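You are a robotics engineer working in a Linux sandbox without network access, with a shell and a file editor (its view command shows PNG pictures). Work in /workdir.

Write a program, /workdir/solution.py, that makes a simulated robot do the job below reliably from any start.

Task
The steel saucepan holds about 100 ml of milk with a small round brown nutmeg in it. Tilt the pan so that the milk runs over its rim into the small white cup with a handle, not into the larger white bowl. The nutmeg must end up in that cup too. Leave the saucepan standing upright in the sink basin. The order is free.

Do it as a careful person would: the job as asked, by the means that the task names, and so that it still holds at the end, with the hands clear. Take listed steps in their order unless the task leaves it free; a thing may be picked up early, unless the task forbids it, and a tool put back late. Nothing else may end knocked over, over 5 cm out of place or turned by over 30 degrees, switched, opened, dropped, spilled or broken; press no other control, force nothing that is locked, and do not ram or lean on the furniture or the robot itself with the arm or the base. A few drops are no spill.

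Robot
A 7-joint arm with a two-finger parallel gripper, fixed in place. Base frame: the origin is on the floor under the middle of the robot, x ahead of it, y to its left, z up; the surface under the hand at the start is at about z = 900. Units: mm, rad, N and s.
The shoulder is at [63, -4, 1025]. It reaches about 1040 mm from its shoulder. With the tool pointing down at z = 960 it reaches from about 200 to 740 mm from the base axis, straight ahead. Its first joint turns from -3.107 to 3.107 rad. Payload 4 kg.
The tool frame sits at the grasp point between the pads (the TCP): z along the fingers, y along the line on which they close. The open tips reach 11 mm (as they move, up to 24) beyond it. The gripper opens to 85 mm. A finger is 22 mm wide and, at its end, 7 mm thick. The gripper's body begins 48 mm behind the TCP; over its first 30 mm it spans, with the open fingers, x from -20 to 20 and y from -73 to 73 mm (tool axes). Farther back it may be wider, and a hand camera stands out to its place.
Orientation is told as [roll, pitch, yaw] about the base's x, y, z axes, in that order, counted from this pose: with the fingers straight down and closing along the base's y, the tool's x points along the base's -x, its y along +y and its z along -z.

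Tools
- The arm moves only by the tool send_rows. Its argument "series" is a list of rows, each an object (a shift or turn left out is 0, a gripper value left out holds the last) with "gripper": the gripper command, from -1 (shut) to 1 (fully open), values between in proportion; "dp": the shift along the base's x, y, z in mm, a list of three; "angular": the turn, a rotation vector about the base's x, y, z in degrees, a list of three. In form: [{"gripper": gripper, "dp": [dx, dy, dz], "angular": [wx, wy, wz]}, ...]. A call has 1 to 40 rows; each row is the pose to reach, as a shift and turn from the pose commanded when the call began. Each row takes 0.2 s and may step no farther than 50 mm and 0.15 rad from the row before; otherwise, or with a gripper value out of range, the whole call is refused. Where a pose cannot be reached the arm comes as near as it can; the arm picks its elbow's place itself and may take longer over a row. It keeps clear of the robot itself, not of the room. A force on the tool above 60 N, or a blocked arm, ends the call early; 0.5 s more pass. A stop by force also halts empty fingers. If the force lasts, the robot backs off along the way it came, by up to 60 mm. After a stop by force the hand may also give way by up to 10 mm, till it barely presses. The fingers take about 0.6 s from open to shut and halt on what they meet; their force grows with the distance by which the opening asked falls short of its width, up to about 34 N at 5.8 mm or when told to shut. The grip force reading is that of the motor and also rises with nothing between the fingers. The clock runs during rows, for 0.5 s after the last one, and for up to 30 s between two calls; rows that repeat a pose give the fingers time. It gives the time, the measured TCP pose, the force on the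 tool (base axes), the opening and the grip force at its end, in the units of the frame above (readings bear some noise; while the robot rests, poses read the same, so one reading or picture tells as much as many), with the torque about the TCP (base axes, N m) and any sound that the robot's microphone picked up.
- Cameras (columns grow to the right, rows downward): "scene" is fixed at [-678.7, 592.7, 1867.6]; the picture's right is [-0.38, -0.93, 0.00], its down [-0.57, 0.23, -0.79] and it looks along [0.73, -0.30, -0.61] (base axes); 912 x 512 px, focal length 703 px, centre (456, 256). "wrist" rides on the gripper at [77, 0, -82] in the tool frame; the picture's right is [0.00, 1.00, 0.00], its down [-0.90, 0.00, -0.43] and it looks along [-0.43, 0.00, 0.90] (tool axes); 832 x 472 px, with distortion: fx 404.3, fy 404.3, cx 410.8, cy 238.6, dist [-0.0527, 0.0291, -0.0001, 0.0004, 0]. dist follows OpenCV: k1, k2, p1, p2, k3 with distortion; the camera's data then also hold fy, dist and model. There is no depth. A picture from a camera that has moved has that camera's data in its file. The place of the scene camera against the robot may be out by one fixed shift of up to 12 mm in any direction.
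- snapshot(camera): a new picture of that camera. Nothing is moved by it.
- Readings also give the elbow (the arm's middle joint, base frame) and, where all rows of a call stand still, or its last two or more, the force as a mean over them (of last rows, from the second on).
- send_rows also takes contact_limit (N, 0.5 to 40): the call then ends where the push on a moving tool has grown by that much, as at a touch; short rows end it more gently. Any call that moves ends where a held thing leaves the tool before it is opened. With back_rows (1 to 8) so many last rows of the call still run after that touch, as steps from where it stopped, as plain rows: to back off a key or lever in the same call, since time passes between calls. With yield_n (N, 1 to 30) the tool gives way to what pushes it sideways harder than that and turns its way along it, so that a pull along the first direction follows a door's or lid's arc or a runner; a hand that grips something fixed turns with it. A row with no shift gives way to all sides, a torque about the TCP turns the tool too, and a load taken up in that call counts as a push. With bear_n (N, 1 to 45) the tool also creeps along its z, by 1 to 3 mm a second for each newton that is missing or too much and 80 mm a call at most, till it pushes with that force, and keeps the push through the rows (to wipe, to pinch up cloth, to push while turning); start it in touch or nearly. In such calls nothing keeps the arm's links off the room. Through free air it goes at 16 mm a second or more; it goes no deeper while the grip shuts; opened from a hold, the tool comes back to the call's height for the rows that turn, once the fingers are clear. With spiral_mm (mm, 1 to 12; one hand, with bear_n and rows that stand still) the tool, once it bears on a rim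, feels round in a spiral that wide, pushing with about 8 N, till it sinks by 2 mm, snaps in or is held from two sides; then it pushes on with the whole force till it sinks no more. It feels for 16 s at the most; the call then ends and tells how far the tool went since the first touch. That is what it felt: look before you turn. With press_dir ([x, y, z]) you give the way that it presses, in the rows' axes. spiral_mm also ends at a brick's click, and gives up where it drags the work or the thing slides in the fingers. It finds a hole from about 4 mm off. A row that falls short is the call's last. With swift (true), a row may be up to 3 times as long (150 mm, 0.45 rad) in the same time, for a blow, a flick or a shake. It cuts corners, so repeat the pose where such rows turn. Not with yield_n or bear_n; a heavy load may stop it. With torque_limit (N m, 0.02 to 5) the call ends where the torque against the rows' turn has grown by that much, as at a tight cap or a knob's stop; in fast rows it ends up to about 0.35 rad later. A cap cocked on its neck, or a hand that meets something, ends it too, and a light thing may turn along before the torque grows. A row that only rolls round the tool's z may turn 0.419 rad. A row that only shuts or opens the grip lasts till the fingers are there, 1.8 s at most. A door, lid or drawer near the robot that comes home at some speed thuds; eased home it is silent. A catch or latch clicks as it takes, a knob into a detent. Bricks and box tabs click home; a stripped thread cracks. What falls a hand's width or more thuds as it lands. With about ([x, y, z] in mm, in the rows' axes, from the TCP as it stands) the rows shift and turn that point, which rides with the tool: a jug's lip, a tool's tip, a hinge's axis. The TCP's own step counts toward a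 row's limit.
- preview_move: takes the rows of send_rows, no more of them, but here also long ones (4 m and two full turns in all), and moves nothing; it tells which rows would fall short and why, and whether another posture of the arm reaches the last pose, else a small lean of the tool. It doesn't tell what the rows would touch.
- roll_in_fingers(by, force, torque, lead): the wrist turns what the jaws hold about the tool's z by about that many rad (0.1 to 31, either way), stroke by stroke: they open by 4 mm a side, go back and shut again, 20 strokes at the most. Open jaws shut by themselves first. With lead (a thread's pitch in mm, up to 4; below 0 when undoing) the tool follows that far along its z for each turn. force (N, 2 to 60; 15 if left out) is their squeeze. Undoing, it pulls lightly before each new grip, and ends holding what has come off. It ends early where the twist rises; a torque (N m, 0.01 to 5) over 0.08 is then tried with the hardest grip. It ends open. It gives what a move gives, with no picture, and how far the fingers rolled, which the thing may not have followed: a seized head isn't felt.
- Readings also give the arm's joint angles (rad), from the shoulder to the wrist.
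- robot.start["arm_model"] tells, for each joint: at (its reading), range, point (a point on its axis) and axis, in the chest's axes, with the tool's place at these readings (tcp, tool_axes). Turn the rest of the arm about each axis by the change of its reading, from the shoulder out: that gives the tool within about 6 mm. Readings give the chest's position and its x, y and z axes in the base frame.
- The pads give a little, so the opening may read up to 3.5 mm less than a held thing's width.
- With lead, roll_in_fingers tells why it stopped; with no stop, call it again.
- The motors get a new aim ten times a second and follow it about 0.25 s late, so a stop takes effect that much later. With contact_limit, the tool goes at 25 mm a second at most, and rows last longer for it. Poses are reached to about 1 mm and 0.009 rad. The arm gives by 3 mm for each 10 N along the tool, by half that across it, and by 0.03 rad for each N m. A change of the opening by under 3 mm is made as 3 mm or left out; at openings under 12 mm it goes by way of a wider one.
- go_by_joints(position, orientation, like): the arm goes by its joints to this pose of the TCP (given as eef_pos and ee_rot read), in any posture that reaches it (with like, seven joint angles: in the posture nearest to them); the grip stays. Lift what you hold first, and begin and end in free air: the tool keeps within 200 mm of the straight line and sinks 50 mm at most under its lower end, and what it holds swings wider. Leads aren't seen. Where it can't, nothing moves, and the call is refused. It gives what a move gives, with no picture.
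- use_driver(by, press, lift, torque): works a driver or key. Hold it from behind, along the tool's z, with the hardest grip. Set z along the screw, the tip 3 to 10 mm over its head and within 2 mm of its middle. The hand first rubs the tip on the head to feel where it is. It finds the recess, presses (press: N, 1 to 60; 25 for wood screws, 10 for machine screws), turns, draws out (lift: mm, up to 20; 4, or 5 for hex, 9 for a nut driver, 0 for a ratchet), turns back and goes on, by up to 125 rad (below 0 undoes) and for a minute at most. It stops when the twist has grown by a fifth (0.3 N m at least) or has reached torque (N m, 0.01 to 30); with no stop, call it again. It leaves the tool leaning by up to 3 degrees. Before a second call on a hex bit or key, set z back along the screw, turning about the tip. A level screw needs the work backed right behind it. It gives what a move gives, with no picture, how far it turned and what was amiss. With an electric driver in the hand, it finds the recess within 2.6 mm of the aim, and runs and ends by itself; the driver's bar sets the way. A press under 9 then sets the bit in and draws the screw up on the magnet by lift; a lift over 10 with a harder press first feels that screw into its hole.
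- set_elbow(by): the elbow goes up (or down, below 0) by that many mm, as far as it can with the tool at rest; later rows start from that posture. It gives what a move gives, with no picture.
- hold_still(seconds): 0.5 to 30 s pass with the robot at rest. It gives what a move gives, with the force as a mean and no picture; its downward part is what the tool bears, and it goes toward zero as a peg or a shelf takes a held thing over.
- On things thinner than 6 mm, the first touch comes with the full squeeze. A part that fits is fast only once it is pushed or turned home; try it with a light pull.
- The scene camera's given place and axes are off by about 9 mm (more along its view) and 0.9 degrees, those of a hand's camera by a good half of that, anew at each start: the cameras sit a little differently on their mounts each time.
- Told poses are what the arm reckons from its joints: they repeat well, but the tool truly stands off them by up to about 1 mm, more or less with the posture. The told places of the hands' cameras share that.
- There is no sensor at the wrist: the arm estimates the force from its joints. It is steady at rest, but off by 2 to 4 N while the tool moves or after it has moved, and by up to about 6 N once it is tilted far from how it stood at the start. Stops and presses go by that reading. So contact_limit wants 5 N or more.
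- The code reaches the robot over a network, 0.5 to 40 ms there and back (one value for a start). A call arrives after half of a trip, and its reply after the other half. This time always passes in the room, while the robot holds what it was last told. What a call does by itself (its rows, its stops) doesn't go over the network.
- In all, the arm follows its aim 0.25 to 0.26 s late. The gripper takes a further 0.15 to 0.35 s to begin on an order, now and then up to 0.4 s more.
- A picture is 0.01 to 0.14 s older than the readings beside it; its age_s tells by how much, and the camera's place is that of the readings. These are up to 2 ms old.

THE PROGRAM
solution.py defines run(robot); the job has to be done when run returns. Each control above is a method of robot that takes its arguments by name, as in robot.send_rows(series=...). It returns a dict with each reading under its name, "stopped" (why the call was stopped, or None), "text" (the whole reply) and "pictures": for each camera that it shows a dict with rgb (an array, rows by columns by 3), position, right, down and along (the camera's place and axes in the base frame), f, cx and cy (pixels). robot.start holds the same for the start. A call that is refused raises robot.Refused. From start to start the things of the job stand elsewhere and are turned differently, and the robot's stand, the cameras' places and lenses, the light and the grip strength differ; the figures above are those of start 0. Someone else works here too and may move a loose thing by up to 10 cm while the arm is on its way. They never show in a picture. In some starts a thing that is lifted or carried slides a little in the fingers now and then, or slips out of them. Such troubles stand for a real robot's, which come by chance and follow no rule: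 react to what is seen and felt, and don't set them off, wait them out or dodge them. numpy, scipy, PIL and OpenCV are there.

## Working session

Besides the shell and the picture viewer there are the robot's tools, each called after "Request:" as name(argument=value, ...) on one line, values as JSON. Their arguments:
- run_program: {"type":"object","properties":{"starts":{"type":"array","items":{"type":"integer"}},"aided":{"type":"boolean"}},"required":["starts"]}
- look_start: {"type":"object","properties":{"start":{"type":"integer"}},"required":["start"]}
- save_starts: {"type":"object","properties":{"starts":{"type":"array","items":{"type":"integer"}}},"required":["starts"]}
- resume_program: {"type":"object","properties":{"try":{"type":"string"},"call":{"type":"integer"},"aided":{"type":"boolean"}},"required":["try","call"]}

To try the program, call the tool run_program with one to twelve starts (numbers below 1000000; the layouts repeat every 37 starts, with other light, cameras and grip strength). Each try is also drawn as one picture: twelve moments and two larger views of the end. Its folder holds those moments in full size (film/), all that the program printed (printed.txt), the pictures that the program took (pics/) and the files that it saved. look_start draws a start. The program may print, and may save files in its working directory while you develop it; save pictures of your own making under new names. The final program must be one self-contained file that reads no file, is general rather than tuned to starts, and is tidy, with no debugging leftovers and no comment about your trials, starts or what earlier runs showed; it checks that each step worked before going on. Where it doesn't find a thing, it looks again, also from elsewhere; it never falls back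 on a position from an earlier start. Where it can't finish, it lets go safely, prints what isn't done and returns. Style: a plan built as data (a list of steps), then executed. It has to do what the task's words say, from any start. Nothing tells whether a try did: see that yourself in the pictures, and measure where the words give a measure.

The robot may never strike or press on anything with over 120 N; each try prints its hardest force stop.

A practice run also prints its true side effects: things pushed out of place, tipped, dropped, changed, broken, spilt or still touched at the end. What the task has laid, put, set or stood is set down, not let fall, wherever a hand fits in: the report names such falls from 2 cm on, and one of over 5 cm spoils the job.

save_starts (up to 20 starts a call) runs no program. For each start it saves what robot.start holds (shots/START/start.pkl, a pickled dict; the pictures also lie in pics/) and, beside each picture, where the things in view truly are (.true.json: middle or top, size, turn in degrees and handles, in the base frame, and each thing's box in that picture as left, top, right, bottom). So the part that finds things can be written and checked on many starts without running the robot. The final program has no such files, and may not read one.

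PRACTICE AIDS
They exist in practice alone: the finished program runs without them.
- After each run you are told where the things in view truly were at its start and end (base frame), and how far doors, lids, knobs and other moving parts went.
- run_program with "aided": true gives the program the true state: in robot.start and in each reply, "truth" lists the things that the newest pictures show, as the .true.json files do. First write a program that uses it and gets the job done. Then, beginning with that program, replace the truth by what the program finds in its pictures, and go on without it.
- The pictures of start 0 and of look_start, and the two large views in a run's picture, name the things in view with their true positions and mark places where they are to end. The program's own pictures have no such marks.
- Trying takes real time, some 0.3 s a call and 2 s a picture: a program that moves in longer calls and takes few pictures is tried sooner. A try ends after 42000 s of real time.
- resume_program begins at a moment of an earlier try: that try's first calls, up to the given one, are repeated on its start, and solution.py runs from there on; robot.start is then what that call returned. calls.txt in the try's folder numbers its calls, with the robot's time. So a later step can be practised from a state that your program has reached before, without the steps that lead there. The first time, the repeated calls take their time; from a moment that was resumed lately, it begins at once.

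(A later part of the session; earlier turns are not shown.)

```bash
cd /workdir && sed -n 470,930p dev/main.py
```

```text
    best_cost, best = np.inf, None
    for effort, rows in sorted(options, key=lambda option: option[0]):
        if effort < best_cost:
            route = [upright(row[:3], row[3]) for row in rows]
            cost = effort + tightness(route[2:-2], grip, room)
            if cost < best_cost:
                best_cost, best = cost, route
    return best


def plan_glance(cup, pan, grip, room):
    """Pose of the held pan from which the camera sees the cup past its side."""
    def cost(glance):
        way_there = [blend(pan, glance, share) for share in np.linspace(0.2, 1, 5)]
        return tightness(way_there, grip, room) + np.dot(gap(pan, glance), (0.5, 1))
    return min((at_height(upright(cup + CUP_DISTANCE * heading(yaw + side), yaw), CARRY_HEIGHT)
                for yaw in around(60, 10) for side in (-55, 55)), key=cost)


def plan_pours(cup, pan, grip, room):
    """Pairs of (way, lip) for pouring from the pan's side of the cup, the roomiest first."""
    def cost(choice):
        poses = [pouring(cup, *choice, tilt) for tilt in (0, 20, 40, 47, 55, 65, 80, 100, FULL_TILT)]
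        return tightness(poses, grip, room) + 0.5 * abs(choice[0] - choice[1])
    choices = grid(bearing(cup - pan[:3, 3]) + around(60, 5), around(60, 15))
    return sorted((choice for choice in choices if abs(choice[0] - choice[1]) < 112), key=cost)


# ----------------------------------------------------------------------------------------- the arm

class Arm:
    """Moves given as tool poses, with a check after each call."""

    def __init__(self, robot):
        self.robot, self.state = robot, robot.start
        self.opening, self.holding, self.camera_offset = 1.0, False, np.zeros(3)

    @property
    def tool(self):
        return pose(self.state['eef_pos'], Rotation.from_euler('xyz', self.state['ee_rot']).as_matrix() @ TOOL_DOWN)

    def call(self, control, **arguments):
        try:
            self.state = control(**arguments)
        except self.robot.Refused as refusal:
            raise Trouble(f'the robot refused a move ({refusal})') from refusal
        stopped = self.state['stopped']
        if self.holding and (self.state['gripper_width'] < HANDLE_WIDTH / 2 or 'left the tool' in (stopped or '')):
            self.holding = False
            raise Trouble('the pan slipped out of the fingers')
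        require(not stopped or 'contact_limit' in arguments, stopped)
        return bool(stopped)

    def rows(self, poses):
        base = self.tool
        return [{'gripper': self.opening, 'dp': (frame[:3, 3] - base[:3, 3]).tolist(),
                 'angular': Rotation.from_matrix(frame[:3, :3] @ base[:3, :3].T).as_rotvec(degrees=True).tolist()}
                for frame in poses]

    def follow(self, waypoints, speed=180, spin=35, **touch):
        """Go along the waypoints; with contact_limit, tells whether a touch ended the move."""
        poses = timed([self.tool, *waypoints], speed, spin)
        for first in range(0, len(poses), 40):
            part = poses[first:first + 40]
            if self.call(self.robot.send_rows, series=self.rows(part), **touch):
                return True
            distance, angle = gap(self.tool, part[-1])
            require(distance < 8 and angle < 4, 'a pose was out of reach')
        return False

    def travel(self, goal):
        height = max(self.tool[2, 3], goal[2, 3])
        self.follow([at_height(self.tool, height), at_height(goal, height), goal])
        self.raise_elbow()

    def swing_to(self, goal):
        orientation = Rotation.from_matrix(goal[:3, :3] @ TOOL_DOWN).as_euler('xyz')
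        self.call(self.robot.go_by_joints, position=goal[:3, 3].tolist(), orientation=orientation.tolist(),
                  like=READY_POSTURE)

    def raise_elbow(self):
        """Left to itself, the elbow drifts down toward the counter."""
        sag = elbows(apply(self.tool, -HAND * Z), [0])[0, 2] - self.state['elbow'][2]
        if sag > 50:
            self.call(self.robot.set_elbow, by=float(sag - 10))

    def open_to(self, width):
        self.opening = 2 * width / FULLY_OPEN - 1
        self.call(self.robot.send_rows, series=[{'gripper': self.opening}] * 2)

    def release(self):
        self.holding = False
        self.open_to(55)
        self.follow([self.tool @ pose(-50 * Z)], speed=60)
        self.open_to(FULLY_OPEN)

    def look(self):
        return View(self.robot.snapshot(camera='wrist')['pictures']['wrist'], self.tool, self.camera_offset)

    def look_from(self, goal):
        self.travel(goal)
        return self.look()


# ----------------------------------------------------------------------------------------- the job

class Job:
    """What is known so far, and the steps of the plan."""

    def __init__(self, robot):
        self.arm = Arm(robot)
        self.pan = None             # pose in which the pan stands, or stood when it was taken
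        self.cup = self.sink = None  # middles of their rims
        self.clutter = None         # points on the other things near the cup
        self.dry_views = []         # round the cup, before the pour
        self.slide = np.zeros(6)    # of the pan in the fingers
        self.aim = None             # (way, lip) of the pour
        self.calibrated = self.in_sight = self.drained = self.poured = False

    @property
    def grip(self):
        rotation, place = slid_pans(self.slide)
        return np.linalg.inv(pose(place, rotation)) @ GRIP

    @property
    def held_pan(self):
        return self.arm.tool @ np.linalg.inv(self.grip)

    def room(self):
        """Obstacles for carrying the pan: the clutter and the cup, with room for the cup's handle."""
        return obstacles(np.vstack([self.clutter, self.cup + ring(CUP_REACH - 15)]))

    def search(self, outline, height, rise, first=0):
        """Go round the stations and give each place where the outline shows, with a view of it."""
        for station in STATIONS[first:] + STATIONS[:first]:
            views = [self.arm.look_from(eye_at((*np.add(station, shift), SURVEY_HEIGHT))) for shift in (25, -25)]
            for place in sightings(views, outline, height, rise):
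                yield place, views[-1]

    def measure_pan(self, reach):
        """Look at the pan from over its handle, and once more if that points elsewhere than was thought."""
        for _ in range(3):
            view = self.arm.look_from(self.pan @ HOVER)
            place = locate([view], PAN_RIM, self.pan[:3, 3], reach)
            pan = None if place is None else pan_at(view, place)
            require(pan is not None, 'the pan is not where it was seen')
            before, self.pan = self.pan, pan
            if gap(before, pan)[1] < 10:
                return view
        raise Trouble('the views of the handle disagree')

    def scan(self, x, y):
        shifts = [*(50 * heading(np.array([245, 335, 20, 110]))), 0]
        views = [self.arm.look_from(eye_at(np.array([x, y, SURVEY_HEIGHT]) + shift)) for shift in shifts]
        return standing_things(views[::-1])

    def watch_pan(self):
        self.in_sight = False
        require(abs(self.arm.state['gripper_width'] - HANDLE_WIDTH) < 3, 'the handle has turned in the fingers')
        for _ in range(2):
            view = self.arm.look()
            slide = measure_slide(view, self.slide)
            if slide is not None:
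                self.slide, self.in_sight = slide, True
                return view
        raise Trouble('the rim of the held pan is not seen')

    def check_hold(self):
        """A pan that has slid to the fingertips hangs loosely, so it has to be taken anew."""
        view = self.watch_pan()
        forward, _, up, pitch = self.slide[:4]
        require(max(forward, -up) < MOST_SLIDE and pitch < MOST_PITCH, 'the pan has slid far in the fingers')
        return view

    def carry(self, pans, speed=80, spin=25, **touch):
        return self.arm.follow([pan @ self.grip for pan in pans], speed, spin, **touch)

    def carry_to(self, goal):
        room = self.room()
        route = plan_route(self.held_pan, goal, self.grip, room)
        needed = np.minimum(margins(route[0], self.grip, room), 2) - 2
        require((least_margins(route, self.grip, room) >= needed).all(), 'there is no room to carry the pan')
        self.carry(route[1:])
        self.arm.raise_elbow()

    def tilt_to(self, tilt, spin):
        self.carry(pouring_path(self.cup, *self.aim, tilt_of(self.held_pan), tilt)[:-1]
                   + [pouring(self.cup, *self.aim, tilt)], speed=70, spin=spin)
        self.arm.raise_elbow()

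    def lower_pan(self, place):
        """Lower the pan from over the place till it stands, and let go."""
        self.carry([pose(20 * Z) @ place])
        for _ in range(3):
            touched = self.carry([pose(-15 * Z) @ place], speed=10, contact_limit=6)
            if touched and self.held_pan[2, 3] < place[2, 3] + 8:
                break
        require(touched and self.held_pan[2, 3] < place[2, 3] + 40, 'the pan did not come to rest')
        self.pan = place
        self.arm.release()

    def lower_as_it_hangs(self):
        """Any turn might empty a pan whose tilt is not known, so it is only drawn off the cup and lowered."""
        if self.aim is not None and tilt_of(self.held_pan) > LOW_TILT + 5:
            self.arm.follow([pose(-PAN_RADIUS * heading(self.aim[0])) @ self.arm.tool], speed=40)
        touched = self.arm.follow([pose(-250 * Z) @ self.arm.tool], speed=25, contact_limit=6)
        require(touched, 'the pan did not come to rest')
        self.arm.release()

    def spare_wrist(self):
        """Make up for only a part of a large pitch; the pan levels itself as it lands."""
        self.slide[3] = min(self.slide[3], MOST_PITCH / 2)

    def withdraw(self):
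        """Take the empty hand up, and out from under a tap."""
        tool = self.arm.tool
        if tool[2, 3] < COUNTER + 200:
            raised = at_height(tool, max(tool[2, 3] + 30, COUNTER + 70))
            back = -70 * heading(bearing(tool[:3, 3])) if apart(tool[:3, 3], SHOULDER) > 350 else np.zeros(3)
            self.arm.follow([raised, at_height(pose(back) @ tool, COUNTER + 230)], speed=100)
        self.arm.open_to(FULLY_OPEN)

    def let_go(self):
        """Stand a held pan where it was taken from, and clear the hand."""
        if self.arm.holding and not self.in_sight:
            self.lower_as_it_hangs()
        elif self.arm.holding:
            if self.aim is not None and tilt_of(self.held_pan) > 20:
                self.tilt_to(0, spin=20)
            self.spare_wrist()
            if apart(self.held_pan[:3, 3], self.pan[:3, 3]) > 20:
                self.carry_to(at_height(self.pan, CARRY_HEIGHT))
            self.lower_pan(self.pan)
        self.withdraw()

    def get_ready(self):
        self.withdraw()
        self.arm.swing_to(READY)

    def find_pan(self):
        for place, _ in self.search(PAN_RIM, COUNTER + PAN_HEIGHT, rise=21):
            for yaw in (0, -45, 45):
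                view = self.arm.look_from(upright(place, yaw) @ HOVER)
                rim = locate([view], PAN_RIM, place, 18, rise=15)
                if rim is None:
                    break
                pan = pan_at(view, rim)
                if pan is not None:
                    self.pan = at_height(pan, COUNTER + PAN_HEIGHT)
                    self.poured = self.drained and not holds_nutmeg(view, pan, self.sink + DRAIN)
                    return
        raise Trouble('no upright pan is seen on the counter')

    def calibrate(self):
        """Seen from three sides, the pan seems to shift by the error of the camera's mount."""
        equations, seen = [], []
        for yaw in (60, -60, 0):
            view = self.arm.look_from(self.pan @ upright((0, 0, 0), yaw) @ HOVER)
            place = locate([view], PAN_RIM, self.pan[:3, 3], 24, rise=21)
            require(place is not None, 'the pan is not where it was seen')
            equations.append(np.c_[X, Y, -view.tool[:3, :3]])
            seen.append(place - self.pan[2, 3] * Z)
        equations, seen = np.vstack(equations), np.concatenate(seen)
        solution = np.linalg.lstsq(equations, seen, rcond=None)[0]
        require(np.abs(equations @ solution - seen).max() < 4, 'the views of the pan disagree')
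        self.pan[:2, 3] = solution[:2]
        self.arm.camera_offset = self.arm.camera_offset + solution[2:]
        self.calibrated = True

    def find_sink(self):
        for place, _ in self.search(BASIN, COUNTER, rise=15, first=2):
            self.sink = np.r_[place[:2], COUNTER]
            return
        raise Trouble('no sink is seen')

    def find_cup(self):
        for place, view in self.search(CUP_RIM, COUNTER + CUP_HEIGHT, rise=0):
            if is_white(view, place) and apart(place, self.sink) > max(SINK_SIZE) / 2:
                self.cup = locate([self.arm.look_from(eye_at(place + 260 * Z))], CUP_RIM, place, 18)
                if self.cup is not None:
                    return
        raise Trouble('no small white cup is seen')

    def look_round_cup(self):
        aside = eye_at((-100, 0, 270), ahead=8)
        goals = upright(self.cup, 60) @ aside, eye_at(self.cup + (100, 0, 270), ahead=-8), upright(self.cup, -60) @ aside
        self.dry_views = [self.arm.look_from(goal) for goal in goals]

    def map_clutter(self):
        """Scan beyond the cup, where the hand goes as it pours, and then round the cup."""
        x, y, beyond = max(self.cup[0], self.pan[0, 3]), self.cup[1], np.sign(self.cup[1] - self.pan[1, 3])
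        points = np.vstack([self.scan(x, y + 280 * beyond), self.scan(x + 50, y - 20 * beyond)])
        in_pan = apply(np.linalg.inv(self.pan), points)
        on_pan = off_segment(in_pan * (1, 1, 0), 0 * X, -HANDLE_END * X) < HANDLE_WIDTH
        on_pan |= apart(in_pan, 0) < PAN_RADIUS + 15
        on_cup = apart(points, self.cup) < np.where(points[:, 2] < self.cup[2] + 20, CUP_REACH, CUP_RADIUS) + 10
        self.clutter = points[~(on_pan | on_cup)]

    def grip_pan(self):
        """Straddle the handle, bring the fingertips up against the pan's wall, and shut."""
        self.arm.travel(READY)
        self.arm.swing_to(READY)
        self.measure_pan(reach=24)
        self.arm.open_to(48)
        behind, near_rim = self.pan @ pose(-14 * X) @ GRIP, HELD_RIM @ self.pan[:3, :3].T
        for height, manner in ((45, dict(speed=100)), (0, dict(speed=25, contact_limit=10))):
            touched = self.arm.follow([pose(45 * Z) @ behind, pose(height * Z) @ behind], **manner)
            require(not touched, 'the fingers met something on the way down')
            place = locate([self.arm.look()], near_rim, self.pan[:3, 3], 6, rise=3)
            require(place is not None and apart(place, self.pan[:3, 3]) < 5, 'the pan is not where it was seen')
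        self.arm.open_to(HANDLE_WIDTH + 5)
        self.arm.follow([self.pan @ pose(5 * X) @ GRIP], speed=15)
        self.arm.open_to(0)
        require(abs(self.arm.state['gripper_width'] - HANDLE_WIDTH) < 4, 'the handle is not between the fingers')
        self.pan = at_height(self.arm.tool @ np.linalg.inv(GRIP), self.pan[2, 3])
        self.pan = upright(self.pan[:3, 3], bearing(self.pan[:3, 0]))

        # The pan now lies in a known place in the hand, which refines the camera's offset.
        view = self.arm.look()
        trials = grid(*[around(5, 0.5)] * 3, [0], [0], [0])
        shift = best_fits(lambda slides, blur: held_match(view, slides, HELD_RIM, blur), trials, 3, spacing=2)[0]
        require(held_match(view, shift[None], HELD_RIM, SHARP)[0] > SEEN and np.abs(shift).max() < 5,
                'the pan does not sit right in the hand')
        self.arm.camera_offset = self.arm.camera_offset - GRIP[:3, :3].T @ shift[:3]
        self.arm.holding = self.in_sight = True
        self.slide, self.aim = np.zeros(6), None

    def lift_pan(self):
        for height, speed in ((self.pan[2, 3] + 20, 30), (CARRY_HEIGHT, 60)):
            self.carry([at_height(self.pan, height)], speed)
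            self.check_hold()

    def check_cup(self):
        for _ in range(3):
            self.carry_to(plan_glance(self.cup, self.held_pan, self.grip, self.room()))
            place = locate([self.check_hold()], CUP_RIM, self.cup, 40)
            require(place is not None, 'the cup is not where it was seen')
            if apart(place, self.cup) < 8:
                self.cup = (self.cup + place) / 2
                return
            self.cup = place
        raise Trouble('the cup does not stay in one place')

    def aim_pan(self):
        """Tilt the pan short of spilling, with its lip over the cup."""
        room = obstacles(self.clutter)
        self.aim = plan_pours(self.cup, self.held_pan, self.grip, room)[0]
        path = pouring_path(self.cup, *self.aim, 0, FULL_TILT, step=10)
        require(least_margins(path, self.grip, room).min() > -MOST_OVERLAP, 'there is no room to pour')
        self.carry_to(path[0])
        self.check_hold()
        self.tilt_to(LOW_TILT, spin=15)
        self.check_hold()
        for _ in range(4):
            self.tilt_to(AIMING_TILT, spin=8)
            self.check_hold()
            if gap(self.held_pan, pouring(self.cup, *self.aim, AIMING_TILT))[0] < 4:
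                return
        raise Trouble('the pan keeps sliding in the fingers')

    def pour_milk(self):
        self.tilt_to(DRAINING_TILT, spin=5.5)
        self.watch_pan()
        require(tilt_of(self.held_pan) > DRAINING_TILT - 8, 'the pan is not tilted far enough to drain')
        self.drained = True

    def pour_nutmeg(self):
        """Past its balance the pan may swing back in the fingers, so it is tilted and watched by turns."""
        room = obstacles(self.clutter)
        for _ in range(14):
            tilt = min(tilt_of(self.held_pan) + 4, FULL_TILT)
            if margins(pouring(self.cup, *self.aim, tilt), self.grip, room).min() < -MOST_OVERLAP:
                break
            self.tilt_to(tilt, spin=5)
            self.watch_pan()
            if tilt_of(self.held_pan) > FULL_TILT - 3:
                break
        self.tilt_to(0, spin=22)
        view = self.watch_pan()
        require(not holds_nutmeg(view, self.held_pan, self.sink + DRAIN), 'the nutmeg is still in the pan')
        self.poured = True

    def stand_in_sink(self):
        """Pan and handle lie along the basin's length, a little to the front of a tap."""
        yaw = 70 * np.sign(self.sink[1])
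        place = upright(self.sink + 62 * heading(yaw) - 20 * X + (PAN_HEIGHT - SINK_DEPTH) * Z, yaw)
        self.check_hold()
        self.carry_to(at_height(place, CARRY_HEIGHT))
        self.watch_pan()
        self.spare_wrist()
        self.lower_pan(place)

    def check_pan(self):
        view = self.measure_pan(reach=30)
        self.poured = not holds_nutmeg(view, self.pan, self.sink + DRAIN)
        require(self.poured, 'the nutmeg is still in the pan')

    def check_milk(self):
        self.withdraw()
        view = self.arm.look_from(eye_at(self.cup + 260 * Z))
        place = locate([view], CUP_RIM, self.cup, 40)
        require(place is not None and holds_milk(view, place), 'no cup with milk is seen')

    def check_nutmeg(self):
        """The nutmeg sinks in the milk, so it shows only where it has missed the cup."""
        for before in self.dry_views:
            require(not nutmeg_astray(before, self.arm.look_from(before.tool), self.cup), 'it lies beside the cup')


# ---------------------------------------------------------------------------------------- the plan

# After a setback the hand lets go and the plan goes on from the step named by `retry`.
Step = namedtuple('Step', 'name action retry skip', defaults=(None, lambda job: False))

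PLAN = [
    Step('get ready', Job.get_ready, 'get ready'),
    Step('find the pan', Job.find_pan, 'get ready'),
    Step('calibrate the camera', Job.calibrate, 'get ready', skip=lambda job: job.calibrated),
    Step('find the sink', Job.find_sink, 'find the sink', skip=lambda job: job.sink is not None),
    Step('find the cup', Job.find_cup, 'find the cup', skip=lambda job: job.poured),
    Step('look round the cup', Job.look_round_cup, 'get ready', skip=lambda job: job.drained),
    Step('map the things near the cup', Job.map_clutter, 'get ready', skip=lambda job: job.poured),
    Step('grip the pan', Job.grip_pan, 'get ready'),
    Step('lift the pan', Job.lift_pan, 'get ready'),
    Step('check the place of the cup', Job.check_cup, 'get ready', skip=lambda job: job.poured),
    Step('bring the lip over the cup', Job.aim_pan, 'get ready', skip=lambda job: job.poured),
    Step('pour the milk', Job.pour_milk, 'get ready', skip=lambda job: job.poured),
    Step('pour the nutmeg', Job.pour_nutmeg, 'get ready', skip=lambda job: job.poured),
    Step('stand the pan in the sink', Job.stand_in_sink, 'get ready'),
    Step('see the pan upright and empty', Job.check_pan),
    Step('see the milk in the cup', Job.check_milk),
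    Step('make sure of the nutmeg', Job.check_nutmeg),
]


def back_off(job):
    for _ in range(3):
        try:
            return job.let_go()
        except Trouble as trouble:
            print(f'Could not let go: {trouble}.')


def run(robot):
    job, names = Job(robot), [step.name for step in PLAN]
    index, setbacks = 0, 0
    while index < len(PLAN):
        step = PLAN[index]
        try:
            if not step.skip(job):
                step.action(job)
            index += 1
        except Trouble as trouble:
            print(f'Could not {step.name}: {trouble}.')
            setbacks += 1
            back_off(job)
            if step.retry is None or setbacks > SETBACKS or job.arm.holding:
                print('Not done:', ', '.join(later.name for later in PLAN[index:] if not later.skip(job)))
                return
            index = names.index(step.retry)
    print('Done: the milk and the nutmeg are poured, and the pan stands in the sink.')
```

```bash
cd /workdir && cat dev/hook.py && cat dev/t14.py && for s in 126 132 136; do echo "=== $s"; cat runs/024_start$s/printed.txt; grep -n -E "TROUBLE|STEP|ELBOW" runs/024_start$s/log.txt | head -90; done
```

```text
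# ===== practice logging, not part of the final program =====
import pickle, time as _time
_LOG = open('log.txt', 'w')
def _log(*a):
    _LOG.write(' '.join(str(np.round(x, 2).tolist()) if isinstance(x, (np.ndarray, np.floating, float)) else str(x) for x in a) + '\n'); _LOG.flush()
_S = dict(step='', n=0, T={}, job=None)
def _wrap(owner, name, after):
    f = getattr(owner, name) if owner else globals()[name]
    def g(*a, **k):
        t = _time.process_time(); r = f(*a, **k); after(r, _time.process_time() - t, *a, **k); return r
    setattr(owner, name, g) if owner else globals().__setitem__(name, g)
_call = Arm.call
def _c(self, control, **k):
    try: return _call(self, control, **k)
    finally:
        r = self.state
        _log('  st', r['time'], 'rows%d' % len(k['series']) if 'series' in k else list(k.items())[0], r['eef_pos'], r['ee_rot'], 'F', r['ft_force'], 'w', r['gripper_width'], 'q', r['joint angles'], 'el', r['elbow'], r['stopped'] or '')
        if 'by' in k: _log('ELBOW', k['by'], r['text'][:160].replace('\n', ' '))
Arm.call = _c
def _look(self):
    shot = self.robot.snapshot(camera='wrist'); tr = shot.get('truth') or []
    pickle.dump(dict(shot['pictures']['wrist'], p=self.tool[:3, 3], R=self.tool[:3, :3], truth=tr, tag=_S['step'], offset=self.camera_offset, width=self.state['gripper_width']), open('snap%02d_%s.pkl' % (_S['n'], _S['step']), 'wb'))
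    _log(' look', _S['n'], shot.get('time')); _S['n'] += 1
    for t in tr:
        o = _S['T'].get(t['name'])
        if o and t['name'] not in ('nutmeg', 'glass') and not (t['name'] == 'saucepan' and self.state['gripper_width'] < 30) and 'centre' in t and np.linalg.norm(np.subtract(o['centre'], t['centre'])) > 4:
            _log('MOVED', _S['step'], self.state['time'], t['name'], o['centre'], o.get('yaw'), t['centre'], t.get('yaw'))
        _S['T'][t['name']] = t
    return View(shot['pictures']['wrist'], self.tool, self.camera_offset)
Arm.look = _look
def _oname(o): return 'pan' if o is PAN_RIM else 'cup' if o is CUP_RIM else 'sink' if o is BASIN else 'near'
_locate = locate
def locate(views, outline, guess, reach, rise=0):
    global SEEN
    keep, SEEN = SEEN, -1
    p = _locate(views, outline, guess, reach, rise); SEEN = keep
    if p is None: _log('LOC', _S['step'], _oname(outline), 'height off'); return None
    s = np.array([v.match(p + outline, SHARP) for v in views])
    _log('LOC', _S['step'], _oname(outline), p.round(1), s, 'ok' if s.min() > SEEN else 'NO')
    return p if s.min() > SEEN else None
_wrap(None, 'pan_at', lambda r, t, v, p: _log('HANDLE', None if r is None else bearing(r[:3, 0])))
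_wrap(None, 'is_white', lambda r, t, v, c: _log('WHITE', r, np.median(v.colours(c + ring(CUP_RADIUS - 1.5)), 0), np.median(v.rgb)))
_wrap(None, 'measure_slide', lambda r, t, v, b: _log('SLIDE', _S['step'], None if r is None else r.round(1), None if r is None else held_match(v, r[None], HELD_RIM, SHARP)[0]))
_wrap(None, 'plan_route', lambda r, t, a, b, g, room: _log('ROUTE', 'via', r[9][:3, 3].round(), round(bearing(r[9][:3, 0])), 'to', b[:3, 3].round(), round(bearing(b[:3, 0])), np.min([margins(p, g, room) for p in r], 0).round(), t))
_wrap(None, 'plan_pours', lambda r, t, cup, pan, g, room: _log('POUR', r[0].round(), np.min([margins(p, g, room) for p in pouring_path(cup, *r[0], 0, FULL_TILT, 5)], 0).round(), t))
def _step(s):
    def act(job):
        _S['step'] = s.action.__name__; _S['job'] = job; t = _time.process_time()
        try: s.action(job)
        except Trouble as e:
            _log('TROUBLE', _S['step'], e); _S['step'] = 'let_go'; raise
        T = _S['T']; cup = T.get('cup')
        err = None if cup is None or job.cup is None else (job.cup - np.array(cup['centre']) + 15.5 * heading(cup['yaw']))[:2].round(1)
        _log('STEP', _S['step'], job.arm.state['time'], 'cpu', _time.process_time() - t, 'offset', job.arm.camera_offset.round(1), 'cuperr', err)
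        if _S['step'] == 'map_clutter': np.save('clutter.npy', job.clutter)
    return s._replace(action=act)
PLAN = [_step(s) for s in PLAN]
import pickle,glob,sys,numpy as np,os,time
exec(open('main.py').read())
def load(f):
    s=pickle.load(open(f,'rb')); v=View(s,pose(s['p'],s['R']),s['offset']); v.truth=s['truth']; return v
def snaps(d,tag): return sorted(glob.glob(f'{d}/snap*_{tag}.pkl'),key=lambda f:int(f.split('snap')[1].split('_')[0]))
ims=[]
for d in sorted(d for a in sys.argv[1:] for d in glob.glob('../runs/'+a)):
    A=[load(f) for f in snaps(d,'check_nutmeg')]
    if not A: continue
    B=[load(f) for f in snaps(d,'look_round_cup')[-3:]]
    m=load(snaps(d,'check_milk')[-1]); cup=apply(m.tool,CAMERA)-260*Z
    spots = cup + grid(around(200, 2.5), around(200, 2.5), [NUTMEG_RADIUS - CUP_HEIGHT])
    S=spots
    out=[]
    for a,b in zip(A,B):
        at_rim = S + (a.place - S) * (cup[2] - S[0, 2]) / (a.place[2] - S[0, 2])
        spots = S[(apart(S, cup) > CUP_RADIUS - 5) & (apart(at_rim, cup) > CUP_RADIUS + 2)]
        L=ball_likeness(a,spots)-np.maximum(ball_likeness(b,spots),0); i=L.argmax()
        out.append(f'{L[i]:.2f}@{(spots[i]-cup)[:2].round().astype(int).tolist()}')
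        im=a.rgb.copy(); cv2.circle(im,tuple(a.project(spots[i]).astype(int).tolist()),22,(255,0,0),2); cv2.putText(im,d[8:],(5,30),0,1,(255,255,0),2)
        ims.append(cv2.resize(im,None,fx=.4,fy=.4,interpolation=cv2.INTER_AREA))
    print(d[8:],*out)
while len(ims)%6: ims.append(ims[0]*0)
cv2.imwrite('m.png',np.vstack([np.hstack(ims[i:i+6]) for i in range(0,len(ims),6)])[:,:,::-1])
=== 126
Could not stand the pan in the sink: a pose was out of reach.
Could not grip the pan: the pan is not where it was seen.
Done: the milk and the nutmeg are poured, and the pan stands in the sink.
3:STEP get_ready 9.0 cpu 0.01 offset [0.0, 0.0, 0.0] cuperr None
13:STEP find_pan 14.5 cpu 0.96 offset [0.0, 0.0, 0.0] cuperr None
23:STEP calibrate 25.0 cpu 0.46 offset [-7.6, 1.2, 9.3] cuperr None
29:STEP find_sink 28.9 cpu 1.35 offset [-7.6, 1.2, 9.3] cuperr None
39:STEP find_cup 36.3 cpu 0.77 offset [-7.6, 1.2, 9.3] cuperr None
42:ELBOW 65.18 time: 41.0 eef_pos: [417.3, -122.9, 1129.8] ee_rot: [0.0, 0.585, -2.093] ft_force: [0.1, -0.1, 1.6] wrist_torque: [-0.22, -0.16, 0.09] gripper_width: 85.1 grasp
48:STEP look_round_cup 47.3 cpu 0.22 offset [-7.6, 1.2, 9.3] cuperr None
51:ELBOW 139.5 time: 55.1 eef_pos: [420.7, -345.8, 1222.7] ee_rot: [-0.002, 0.442, 3.14] ft_force: [-0.4, -1.9, 1.3] wrist_torque: [0.29, -0.17, 0.0] gripper_width: 85.1 grasp
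71:STEP map_clutter 71.6 cpu 5.55 offset [-7.6, 1.2, 9.3] cuperr None
74:ELBOW 63.87 time: 77.0 eef_pos: [365.7, 70.2, 1223.4] ee_rot: [0.0, 0.452, -3.136] ft_force: [-0.7, -0.2, -1.3] wrist_torque: [0.1, -0.33, -0.1] gripper_width: 85.1 grasp_f
91:STEP grip_pan 99.3 cpu 0.62 offset [-7.5, 0.3, 8.5] cuperr None
98:STEP lift_pan 103.1 cpu 1.02 offset [-7.5, 0.3, 8.5] cuperr None
104:STEP check_cup 106.7 cpu 0.86 offset [-7.5, 0.3, 8.5] cuperr None
116:STEP aim_pan 120.3 cpu 3.04 offset [-7.5, 0.3, 8.5] cuperr None
120:STEP pour_milk 128.5 cpu 0.61 offset [-7.5, 0.3, 8.5] cuperr None
145:STEP pour_nutmeg 155.6 cpu 4.28 offset [-7.5, 0.3, 8.5] cuperr None
150:TROUBLE stand_in_sink a pose was out of reach
164:STEP get_ready 185.7 cpu 0.01 offset [-7.5, 0.3, 8.5] cuperr None
174:STEP find_pan 191.6 cpu 0.92 offset [-7.5, 0.3, 8.5] cuperr None
185:TROUBLE grip_pan the pan is not where it was seen
190:STEP get_ready 207.0 cpu 0.01 offset [-7.5, 0.3, 8.5] cuperr None
200:STEP find_pan 212.7 cpu 0.89 offset [-7.5, 0.3, 8.5] cuperr None
218:STEP grip_pan 229.8 cpu 0.61 offset [-7.3, 0.8, 8.7] cuperr None
225:STEP lift_pan 233.7 cpu 1.0 offset [-7.3, 0.8, 8.7] cuperr None
237:STEP stand_in_sink 254.7 cpu 1.27 offset [-7.3, 0.8, 8.7] cuperr None
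242:STEP check_pan 256.6 cpu 0.11 offset [-7.3, 0.8, 8.7] cuperr None
248:STEP check_milk 264.4 cpu 0.11 offset [-7.3, 0.8, 8.7] cuperr None
255:STEP check_nutmeg 273.9 cpu 0.96 offset [-7.3, 0.8, 8.7] cuperr None
=== 132
Could not bring the lip over the cup: the pan has slid far in the fingers.
Done: the milk and the nutmeg are poured, and the pan stands in the sink.
3:STEP get_ready 9.2 cpu 0.01 offset [0.0, 0.0, 0.0] cuperr None
13:STEP find_pan 14.7 cpu 0.91 offset [0.0, 0.0, 0.0] cuperr None
23:STEP calibrate 25.3 cpu 0.53 offset [-4.5, -6.7, 0.1] cuperr None
29:STEP find_sink 29.6 cpu 1.32 offset [-4.5, -6.7, 0.1] cuperr None
39:STEP find_cup 36.8 cpu 0.7 offset [-4.5, -6.7, 0.1] cuperr None
42:ELBOW 45.49 time: 41.2 eef_pos: [417.3, -60.4, 1130.3] ee_rot: [-0.002, 0.585, -2.096] ft_force: [0.9, 0.5, -0.3] wrist_torque: [-0.05, 0.1, 0.24] gripper_width: 85.1 grasp
48:ELBOW 49.94 time: 48.9 eef_pos: [418.2, 146.6, 1130.3] ee_rot: [0.002, 0.585, 2.096] ft_force: [-1.4, 1.0, -0.1] wrist_torque: [-0.06, -0.19, 0.14] gripper_width: 85.1 gras
50:STEP look_round_cup 48.9 cpu 0.22 offset [-4.5, -6.7, 0.1] cuperr None
53:ELBOW 148.14 time: 55.8 eef_pos: [420.9, -282.1, 1222.8] ee_rot: [0.004, 0.443, -3.14] ft_force: [1.2, 0.1, -0.9] wrist_torque: [0.08, 0.08, 0.26] gripper_width: 85.1 grasp_
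73:STEP map_clutter 73.2 cpu 5.74 offset [-4.5, -6.7, 0.1] cuperr None
91:STEP grip_pan 95.7 cpu 0.58 offset [-4.0, -4.1, 1.0] cuperr None
98:STEP lift_pan 99.5 cpu 0.98 offset [-4.0, -4.1, 1.0] cuperr None
104:STEP check_cup 103.7 cpu 1.04 offset [-4.0, -4.1, 1.0] cuperr None
113:TROUBLE aim_pan the pan has slid far in the fingers
126:STEP get_ready 142.9 cpu 0.01 offset [-4.0, -4.1, 1.0] cuperr None
136:STEP find_pan 149.0 cpu 0.97 offset [-4.0, -4.1, 1.0] cuperr None
146:STEP find_cup 155.5 cpu 0.82 offset [-4.0, -4.1, 1.0] cuperr None
153:STEP look_round_cup 164.7 cpu 0.22 offset [-4.0, -4.1, 1.0] cuperr None
156:ELBOW 83.18 time: 170.9 eef_pos: [421.9, -284.6, 1222.5] ee_rot: [0.007, 0.443, -3.14] ft_force: [-0.2, -1.7, -0.8] wrist_torque: [0.18, 0.03, 0.43] gripper_width: 85.1 gra
168:ELBOW 41.82 time: 183.4 eef_pos: [472.0, 14.7, 1223.8] ee_rot: [0.003, 0.447, -3.14] ft_force: [0.9, 0.2, 0.3] wrist_torque: [-0.09, 0.06, 0.25] gripper_width: 85.1 grasp_f
178:STEP map_clutter 189.0 cpu 5.28 offset [-4.0, -4.1, 1.0] cuperr None
181:ELBOW 69.18 time: 194.9 eef_pos: [365.8, 71.0, 1223.1] ee_rot: [0.005, 0.44, -3.14] ft_force: [0.6, -0.8, 0.9] wrist_torque: [0.07, 0.08, 0.25] gripper_width: 85.1 grasp_fo
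198:STEP grip_pan 217.2 cpu 0.6 offset [-4.4, -4.2, 0.7] cuperr None
205:STEP lift_pan 221.2 cpu 1.21 offset [-4.4, -4.2, 0.7] cuperr None
211:STEP check_cup 225.2 cpu 1.02 offset [-4.4, -4.2, 0.7] cuperr None
226:STEP aim_pan 242.6 cpu 4.21 offset [-4.4, -4.2, 0.7] cuperr None
230:STEP pour_milk 250.9 cpu 0.57 offset [-4.4, -4.2, 0.7] cuperr None
255:STEP pour_nutmeg 275.5 cpu 3.95 offset [-4.4, -4.2, 0.7] cuperr None
261:ELBOW 73.42 time: 285.3 eef_pos: [462.3, 515.1, 1005.0] ee_rot: [-0.011, 0.515, -1.91] ft_force: [1.0, -0.3, -5.7] wrist_torque: [-0.28, 0.31, 0.33] gripper_width: 21.6 gra
269:STEP stand_in_sink 297.2 cpu 1.26 offset [-4.4, -4.2, 0.7] cuperr None
274:STEP check_pan 299.1 cpu 0.11 offset [-4.4, -4.2, 0.7] cuperr None
280:STEP check_milk 306.6 cpu 0.1 offset [-4.4, -4.2, 0.7] cuperr None
287:STEP check_nutmeg 316.1 cpu 0.8 offset [-4.4, -4.2, 0.7] cuperr None
=== 136
Could not map the things near the cup: a pose was out of reach.
Done: the milk and the nutmeg are poured, and the pan stands in the sink.
3:STEP get_ready 9.4 cpu 0.01 offset [0.0, 0.0, 0.0] cuperr None
13:STEP find_pan 15.3 cpu 0.92 offset [0.0, 0.0, 0.0] cuperr None
23:STEP calibrate 26.4 cpu 0.46 offset [6.2, -5.1, -9.2] cuperr None
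29:STEP find_sink 30.2 cpu 1.41 offset [6.2, -5.1, -9.2] cuperr None
39:STEP find_cup 37.6 cpu 0.85 offset [6.2, -5.1, -9.2] cuperr None
46:ELBOW 51.76 time: 47.8 eef_pos: [431.1, 155.9, 1130.3] ee_rot: [-0.005, 0.583, 2.094] ft_force: [1.2, -0.9, 0.1] wrist_torque: [0.2, 0.19, -0.17] gripper_width: 85.0 grasp_
48:STEP look_round_cup 47.8 cpu 0.2 offset [6.2, -5.1, -9.2] cuperr None
50:TROUBLE map_clutter a pose was out of reach
54:STEP get_ready 59.1 cpu 0.01 offset [6.2, -5.1, -9.2] cuperr None
64:STEP find_pan 64.9 cpu 0.9 offset [6.2, -5.1, -9.2] cuperr None
74:STEP find_cup 71.5 cpu 0.76 offset [6.2, -5.1, -9.2] cuperr None
81:STEP look_round_cup 80.5 cpu 0.22 offset [6.2, -5.1, -9.2] cuperr None
102:STEP map_clutter 101.0 cpu 5.87 offset [6.2, -5.1, -9.2] cuperr None
120:STEP grip_pan 123.4 cpu 0.53 offset [6.5, -5.1, -8.5] cuperr None
127:STEP lift_pan 127.3 cpu 1.12 offset [6.5, -5.1, -8.5] cuperr None
133:STEP check_cup 130.6 cpu 0.89 offset [6.5, -5.1, -8.5] cuperr None
145:STEP aim_pan 144.1 cpu 3.17 offset [6.5, -5.1, -8.5] cuperr None
149:STEP pour_milk 152.4 cpu 0.69 offset [6.5, -5.1, -8.5] cuperr None
177:STEP pour_nutmeg 181.2 cpu 4.72 offset [6.5, -5.1, -8.5] cuperr None
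189:STEP stand_in_sink 202.5 cpu 1.3 offset [6.5, -5.1, -8.5] cuperr None
192:ELBOW 48.84 time: 206.8 eef_pos: [521.7, 583.8, 953.0] ee_rot: [-0.001, 0.527, -1.924] ft_force: [1.7, 0.8, -0.2] wrist_torque: [-0.13, 0.2, 0.03] gripper_width: 84.7 grasp
196:STEP check_pan 206.8 cpu 0.12 offset [6.5, -5.1, -8.5] cuperr None
202:STEP check_milk 214.4 cpu 0.12 offset [6.5, -5.1, -8.5] cuperr None
209:STEP check_nutmeg 224.1 cpu 0.91 offset [6.5, -5.1, -8.5] cuperr None
```

```bash
cd /workdir/dev && python3 t16.py '024*' ; python3 t14.py '024*'; ls -la m.png
```

```text
024_start126 0.21 0.33 0.25 | 0.10 0.10 0.07 | 0.06 0.04 0.03
024_start131 0.22 0.37 0.28 | 0.12 0.18 0.15 | 0.06 0.14 0.06
024_start132 0.35 0.48@[464, 181] 0.40@[307, 156] | 0.18 0.09 0.33 | 0.06 0.02 0.13
024_start133 0.36 0.30 0.40@[308, 156] | 0.11 0.17 0.31 | 0.06 0.05 0.09
024_start134 0.28 0.34 0.31 | 0.14 0.11 0.17 | 0.09 0.08 0.10
024_start135 0.30 0.29 0.72@[478, 177] | 0.10 0.10 0.08 | 0.06 0.08 0.04
024_start136 0.27 0.38 0.61@[554, 254] | 0.13 0.08 0.29 | 0.09 0.04 0.13
024_start139 0.37 0.44@[334, 141] 0.44@[464, 149] | 0.10 0.35 0.15 | 0.08 0.15 0.08
024_start142 0.28 0.31 0.45@[210, 27] | 0.19 0.11 0.18 | 0.09 0.06 0.11
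024_start143 0.34 0.26 0.30 | 0.15 0.07 0.16 | 0.10 0.04 0.09
-rw-r--r-- 1 agent agent 2383397 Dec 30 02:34 m.pngTraceback (most recent call last):
  File "/workdir/dev/t14.py", line 18, in <module>
    L=ball_likeness(a,spots)-np.maximum(ball_likeness(b,spots),0); i=L.argmax()
      ^^^^^^^^^^^^^
NameError: name 'ball_likeness' is not defined
```

```bash
cd /workdir && sed -n 143,190p runs/024_start126/log.txt | cut -c1-260; echo; sed -n 40,56p runs/024_start136/log.txt | cut -c1-260
```

```text
 look 42 None
SLIDE pour_nutmeg [1.3, -0.1, -1.7, 3.2, 0.2, 0.3] 0.73
STEP pour_nutmeg 155.6 cpu 4.28 offset [-7.5, 0.3, 8.5] cuperr None
 look 43 None
SLIDE stand_in_sink [1.3, -0.2, -2.4, 2.8, 0.3, 0.3] 0.73
ROUTE via [482.0, 363.0, 1010.0] 22 to [498.0, 599.0, 1022.0] 70 [121.0, 187.0, 224.0, 27.0, 104.0] 0.02
  st 160.2 rows25 [409.5, 352.1, 995.3] [0.002, 0.401, -2.66] F [-0.9, -2.2, -4.4] w 21.6 q [3.065, -0.695, 1.627, 1.843, 1.115, 1.187, -1.271] el [325.1, -7.9, 1352.0] 
TROUBLE stand_in_sink a pose was out of reach
ROUTE via [455.0, 286.0, 1017.0] 14 to [425.0, 180.0, 1022.0] 0 [116.0, 219.0, 162.0, 83.0, 117.0] 0.02
  st 163.7 rows14 [340.9, 180.6, 1005.1] [0.004, 0.396, -3.142] F [-1.2, -1.4, -3.2] w 21.6 q [2.44, -0.468, 1.161, 2.182, 0.885, 1.203, -1.656] el [207.1, -111.9, 1403.1] 
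  st 165.0 rows4 [340.5, 179.6, 983.4] [0.002, 0.396, 3.131] F [-0.1, -1.1, -3.0] w 21.6 q [2.482, -0.45, 1.243, 2.236, 0.92, 1.126, -1.705] el [205.9, -100.9, 1406.0] 
  st 167.2 rows20 [340.3, 180.1, 974.0] [0.002, 0.407, 3.129] F [-0.8, -0.2, -1.8] w 21.6 q [2.503, -0.428, 1.288, 2.262, 0.939, 1.077, -1.728] el [201.0, -93.1, 1410.0] stopped in row 9: the force on the tool changed by as much as was asked; the commanded pos
  st 168.8 rows15 [340.4, 181.2, 971.2] [0.007, 0.412, 3.136] F [-0.4, -0.7, -0.7] w 21.6 q [2.515, -0.415, 1.306, 2.269, 0.944, 1.061, -1.73] el [198.7, -88.0, 1412.0] stopped in row 5: the force on the tool changed by as much as was asked; the commanded pose
  st 170.6 rows14 [340.7, 180.5, 965.8] [0.003, 0.41, 3.136] F [-1.1, -1.0, -1.5] w 21.6 q [2.522, -0.41, 1.33, 2.285, 0.955, 1.035, -1.737] el [197.8, -86.1, 1412.9] stopped in row 6: the force on the tool changed by as much as was asked; the commanded pose n
  st 171.9 rows2 [340.9, 180.5, 965.9] [0.009, 0.391, 3.138] F [0.2, -0.7, 1.1] w 54.7 q [2.532, -0.422, 1.344, 2.267, 0.937, 1.049, -1.712] el [203.0, -86.9, 1411.0] 
  st 173.8 rows7 [322.0, 181.1, 1012.4] [0.009, 0.391, 3.138] F [-1.5, -1.8, -0.5] w 54.7 q [2.4, -0.436, 1.082, 2.182, 0.829, 1.222, -1.665] el [192.9, -110.2, 1408.0] 
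  st 175.1 rows2 [321.2, 180.6, 1012.2] [0.009, 0.391, 3.138] F [-1.7, -1.4, -0.4] w 84.9 q [2.396, -0.438, 1.079, 2.183, 0.829, 1.223, -1.669] el [193.0, -110.9, 1408.0] 
  st 177.2 rows8 [321.3, 180.9, 1129.3] [0.007, 0.391, 3.138] F [0.8, -0.1, 0.0] w 84.9 q [2.323, -0.469, 0.852, 1.855, 0.738, 1.592, -1.51] el [192.9, -130.9, 1402.2] 
  st 178.1 rows2 [321.2, 181.0, 1129.6] [0.009, 0.391, 3.138] F [0.8, -0.4, -0.2] w 84.9 q [2.325, -0.468, 0.852, 1.854, 0.737, 1.592, -1.51] el [192.1, -130.0, 1403.0] 
  st 179.0 rows2 [321.3, 181.0, 1129.6] [0.009, 0.391, 3.138] F [0.6, -0.4, -0.1] w 84.9 q [2.325, -0.468, 0.852, 1.854, 0.737, 1.592, -1.51] el [191.9, -129.9, 1402.1] 
  st 185.7 ('position', [365.80284304334094, 70.00000000000001, 1222.8386522290727]) [365.4, 69.8, 1222.6] [-0.002, 0.44, 3.137] F [0.2, -1.1, 2.0] w 84.9 q [-0.037, -0.293, -0.243, 1.611, 0.023, 1.384, -0.216] el [-63.2, -1.1, 1426.8] 
STEP get_ready 185.7 cpu 0.01 offset [-7.5, 0.3, 8.5] cuperr None
  st 187.0 rows4 [392.0, 95.3, 1223.2] [0.0, 0.452, -3.138] F [0.6, -2.0, 1.9] w 84.9 q [-0.031, -0.222, -0.325, 1.566, 0.059, 1.354, -0.298] el [-34.9, -3.0, 1435.0] 
 look 44 None
  st 188.6 rows5 [339.8, 45.0, 1222.6] [0.003, 0.447, -3.135] F [-0.4, 1.1, -0.4] w 84.9 q [-0.028, -0.37, -0.155, 1.662, 0.0, 1.403, -0.122] el [-93.1, -0.9, 1417.0] 
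 look 45 None
LOC find_pan pan [427.7, 181.7, 978.7] [0.76, 0.79] ok
  st 191.6 rows9 [363.1, 181.7, 1118.3] [-0.005, 0.526, 3.131] F [0.4, -1.2, 0.9] w 84.9 q [0.03, -0.225, -0.644, 1.904, 0.225, 1.016, -0.777] el [-38.0, -9.0, 1434.2] 
 look 46 None
LOC find_pan pan [426.7, 180.5, 979.1] [0.72] ok
HANDLE -1.0
STEP find_pan 191.6 cpu 0.92 offset [-7.5, 0.3, 8.5] cuperr None
  st 194.1 rows9 [365.8, 70.0, 1223.5] [0.0, 0.448, -3.138] F [-0.5, -2.0, 0.4] w 84.9 q [0.038, -0.295, -0.199, 1.616, 0.047, 1.379, -0.237] el [-63.0, -9.9, 1427.0] 
  st 194.8 ('position', [365.80284304334094, 70.00000000000001, 1222.8386522290727]) [365.9, 70.4, 1222.5] [0.001, 0.448, -3.138] F [-0.4, -2.2, 1.0] w 84.9 q [0.038, -0.295, -0.201, 1.62, 0.049, 1.375, -0.239] el [-63.0, -9.9, 1427.0] 
  st 196.9 rows8 [362.1, 181.0, 1121.0] [0.002, 0.527, 3.118] F [-0.3, -0.6, 1.6] w 84.9 q [0.024, -0.223, -0.658, 1.892, 0.237, 1.035, -0.805] el [-36.9, -9.2, 1433.9] 
 look 47 None
LOC grip_pan pan [426.9, 180.7, 980.0] [0.73] ok
HANDLE -0.5
  st 198.3 rows2 [362.1, 181.4, 1120.9] [0.002, 0.527, 3.118] F [-0.2, -0.5, 1.7] w 48.1 q [0.026, -0.222, -0.66, 1.892, 0.239, 1.033, -0.805] el [-35.8, -9.0, 1434.0] 
  st 200.4 rows8 [329.0, 181.4, 1005.7] [-0.005, 0.354, 3.138] F [-0.3, -2.1, 1.0] w 48.1 q [0.038, -0.091, -0.721, 2.126, 0.244, 0.836, -0.909] el [18.0, -9.0, 1443.0] 
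 look 48 None
LOC grip_pan near [425.0, 185.5, 983.6] [0.19] NO
TROUBLE grip_pan the pan is not where it was seen
  st 202.8 rows9 [329.3, 181.2, 1130.2] [-0.005, 0.354, 3.136] F [0.1, -1.6, -0.3] w 48.1 q [0.052, -0.202, -0.597, 1.787, 0.103, 1.237, -0.679] el [-28.1, -11.0, 1436.1] 
  st 204.1 rows2 [329.3, 181.2, 1130.2] [-0.005, 0.354, 3.136] F [0.1, -1.7, -0.3] w 84.9 q [0.052, -0.202, -0.597, 1.787, 0.103, 1.237, -0.679] el [-28.1, -11.0, 1436.1] 
  st 205.0 rows2 [329.3, 181.2, 1130.2] [-0.005, 0.354, 3.136] F [0.0, -1.5, -0.3] w 84.9 q [0.052, -0.202, -0.597, 1.787, 0.103, 1.237, -0.679] el [-28.1, -11.0, 1436.1] 
  st 207.0 ('position', [365.80284304334094, 70.00000000000001, 1222.8386522290727]) [365.8, 70.0, 1223.2] [0.002, 0.443, 3.14] F [-0.7, -0.3, -1.0] w 84.9 q [-0.035, -0.293, -0.244, 1.611, 0.024, 1.382, -0.216] el [-62.9, -0.8, 1427.1] 
STEP get_ready 207.0 cpu 0.01 offset [-7.5, 0.3, 8.5] cuperr None

  st 40.4 rows11 [431.8, -48.0, 1130.1] [-0.005, 0.58, -2.093] F [1.6, 0.3, 0.1] w 85.0 q [1.372, -0.464, 1.477, 1.681, -0.079, 1.283, 1.211] el [34.9, -180.9, 1404.0] 
 look 11 None
  st 43.6 rows12 [542.2, 54.3, 1139.9] [0.004, 0.307, -3.14] F [-0.8, 0.6, -2.0] w 85.0 q [2.464, -0.278, 2.101, 1.421, 0.347, 1.29, -0.358] el [155.0, -57.1, 1431.0] 
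 look 12 None
  st 47.0 rows12 [431.1, 156.0, 1130.0] [-0.005, 0.583, 2.094] F [1.2, -0.8, 0.0] w 85.0 q [3.06, -0.621, 1.607, 1.489, 1.028, 2.049, -2.347] el [300.0, -8.0, 1371.0] 
  st 47.8 ('by', 51.75871545886321) [431.1, 155.9, 1130.3] [-0.005, 0.583, 2.094] F [1.2, -0.9, 0.1] w 85.0 q [3.058, -0.62, 1.609, 1.489, 1.028, 2.049, -2.346] el [300.0, -8.0, 1371.0] 
ELBOW 51.76 time: 47.8 eef_pos: [431.1, 155.9, 1130.3] ee_rot: [-0.005, 0.583, 2.094] ft_force: [1.2, -0.9, 0.1] wrist_torque: [0.2, 0.19, -0.17] gripper_width: 85.0 grasp_
 look 13 None
STEP look_round_cup 47.8 cpu 0.2 offset [6.2, -5.1, -9.2] cuperr None
  st 48.7 rows17 [431.2, 155.6, 1141.4] [-0.005, 0.583, 2.093] F [0.6, -0.3, -0.4] w 85.0 q [3.061, -0.593, 1.628, 1.457, 1.018, 2.053, -2.307] el [291.0, -6.1, 1377.1] 
TROUBLE map_clutter a pose was out of reach
  st 49.6 rows2 [431.2, 155.6, 1141.4] [-0.005, 0.583, 2.094] F [0.6, -0.4, -0.4] w 85.0 q [3.061, -0.595, 1.628, 1.457, 1.018, 2.053, -2.307] el [291.0, -6.1, 1377.1] 
  st 50.5 rows2 [431.2, 155.6, 1141.3] [-0.005, 0.583, 2.094] F [0.6, -0.3, -0.4] w 85.0 q [3.061, -0.595, 1.628, 1.457, 1.018, 2.053, -2.307] el [291.0, -6.1, 1377.1] 
  st 59.1 ('position', [365.80284304334094, 70.00000000000001, 1222.8386522290727]) [365.6, 70.1, 1223.2] [-0.002, 0.447, 3.14] F [1.0, -0.6, 0.7] w 85.0 q [-0.035, -0.297, -0.239, 1.614, 0.019, 1.379, -0.209] el [-64.8, -1.0, 1427.0] 
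STEP get_ready 59.1 cpu 0.01 offset [6.2, -5.1, -9.2] cuperr None
  st 60.2 rows3 [391.2, 95.4, 1222.4] [-0.002, 0.445, 3.142] F [0.2, -0.8, -0.4] w 85.0 q [-0.033, -0.218, -0.326, 1.562, 0.059, 1.36, -0.302] el [-33.1, -3.2, 1434.9] 
 look 14 None
```

```bash
cd /workdir/dev && cat > t17.py <<'EOF'
# montage of the last 3 program pictures (round-cup views), cropped round the centre; works for final builds too
import glob,sys,cv2,numpy as np
ims=[]
for d in sorted(d for a in sys.argv[1:] for d in glob.glob('../runs/'+a)):
    fs=sorted(glob.glob(d+'/pics/*wrist.png'))[-3:]
    for f in fs:
        im=cv2.imread(f)
        im=im[40:440,176:656].copy()
        cv2.putText(im,d[8:],(5,30),0,1,(0,255,255),2)
        ims.append(cv2.resize(im,None,fx=.68,fy=.68,interpolation=cv2.INTER_AREA))
while len(ims)%6: ims.append(ims[0]*0)
cv2.imwrite('m.png',np.vstack([np.hstack(ims[i:i+6]) for i in range(0,len(ims),6)]))
EOF
ls ../runs/024_start126/pics | tail -8; python3 t17.py '024*'
```

```text
195_wrist.json
195_wrist.png
197_wrist.json
197_wrist.png
199_wrist.json
199_wrist.png
202_wrist.json
202_wrist.png
```

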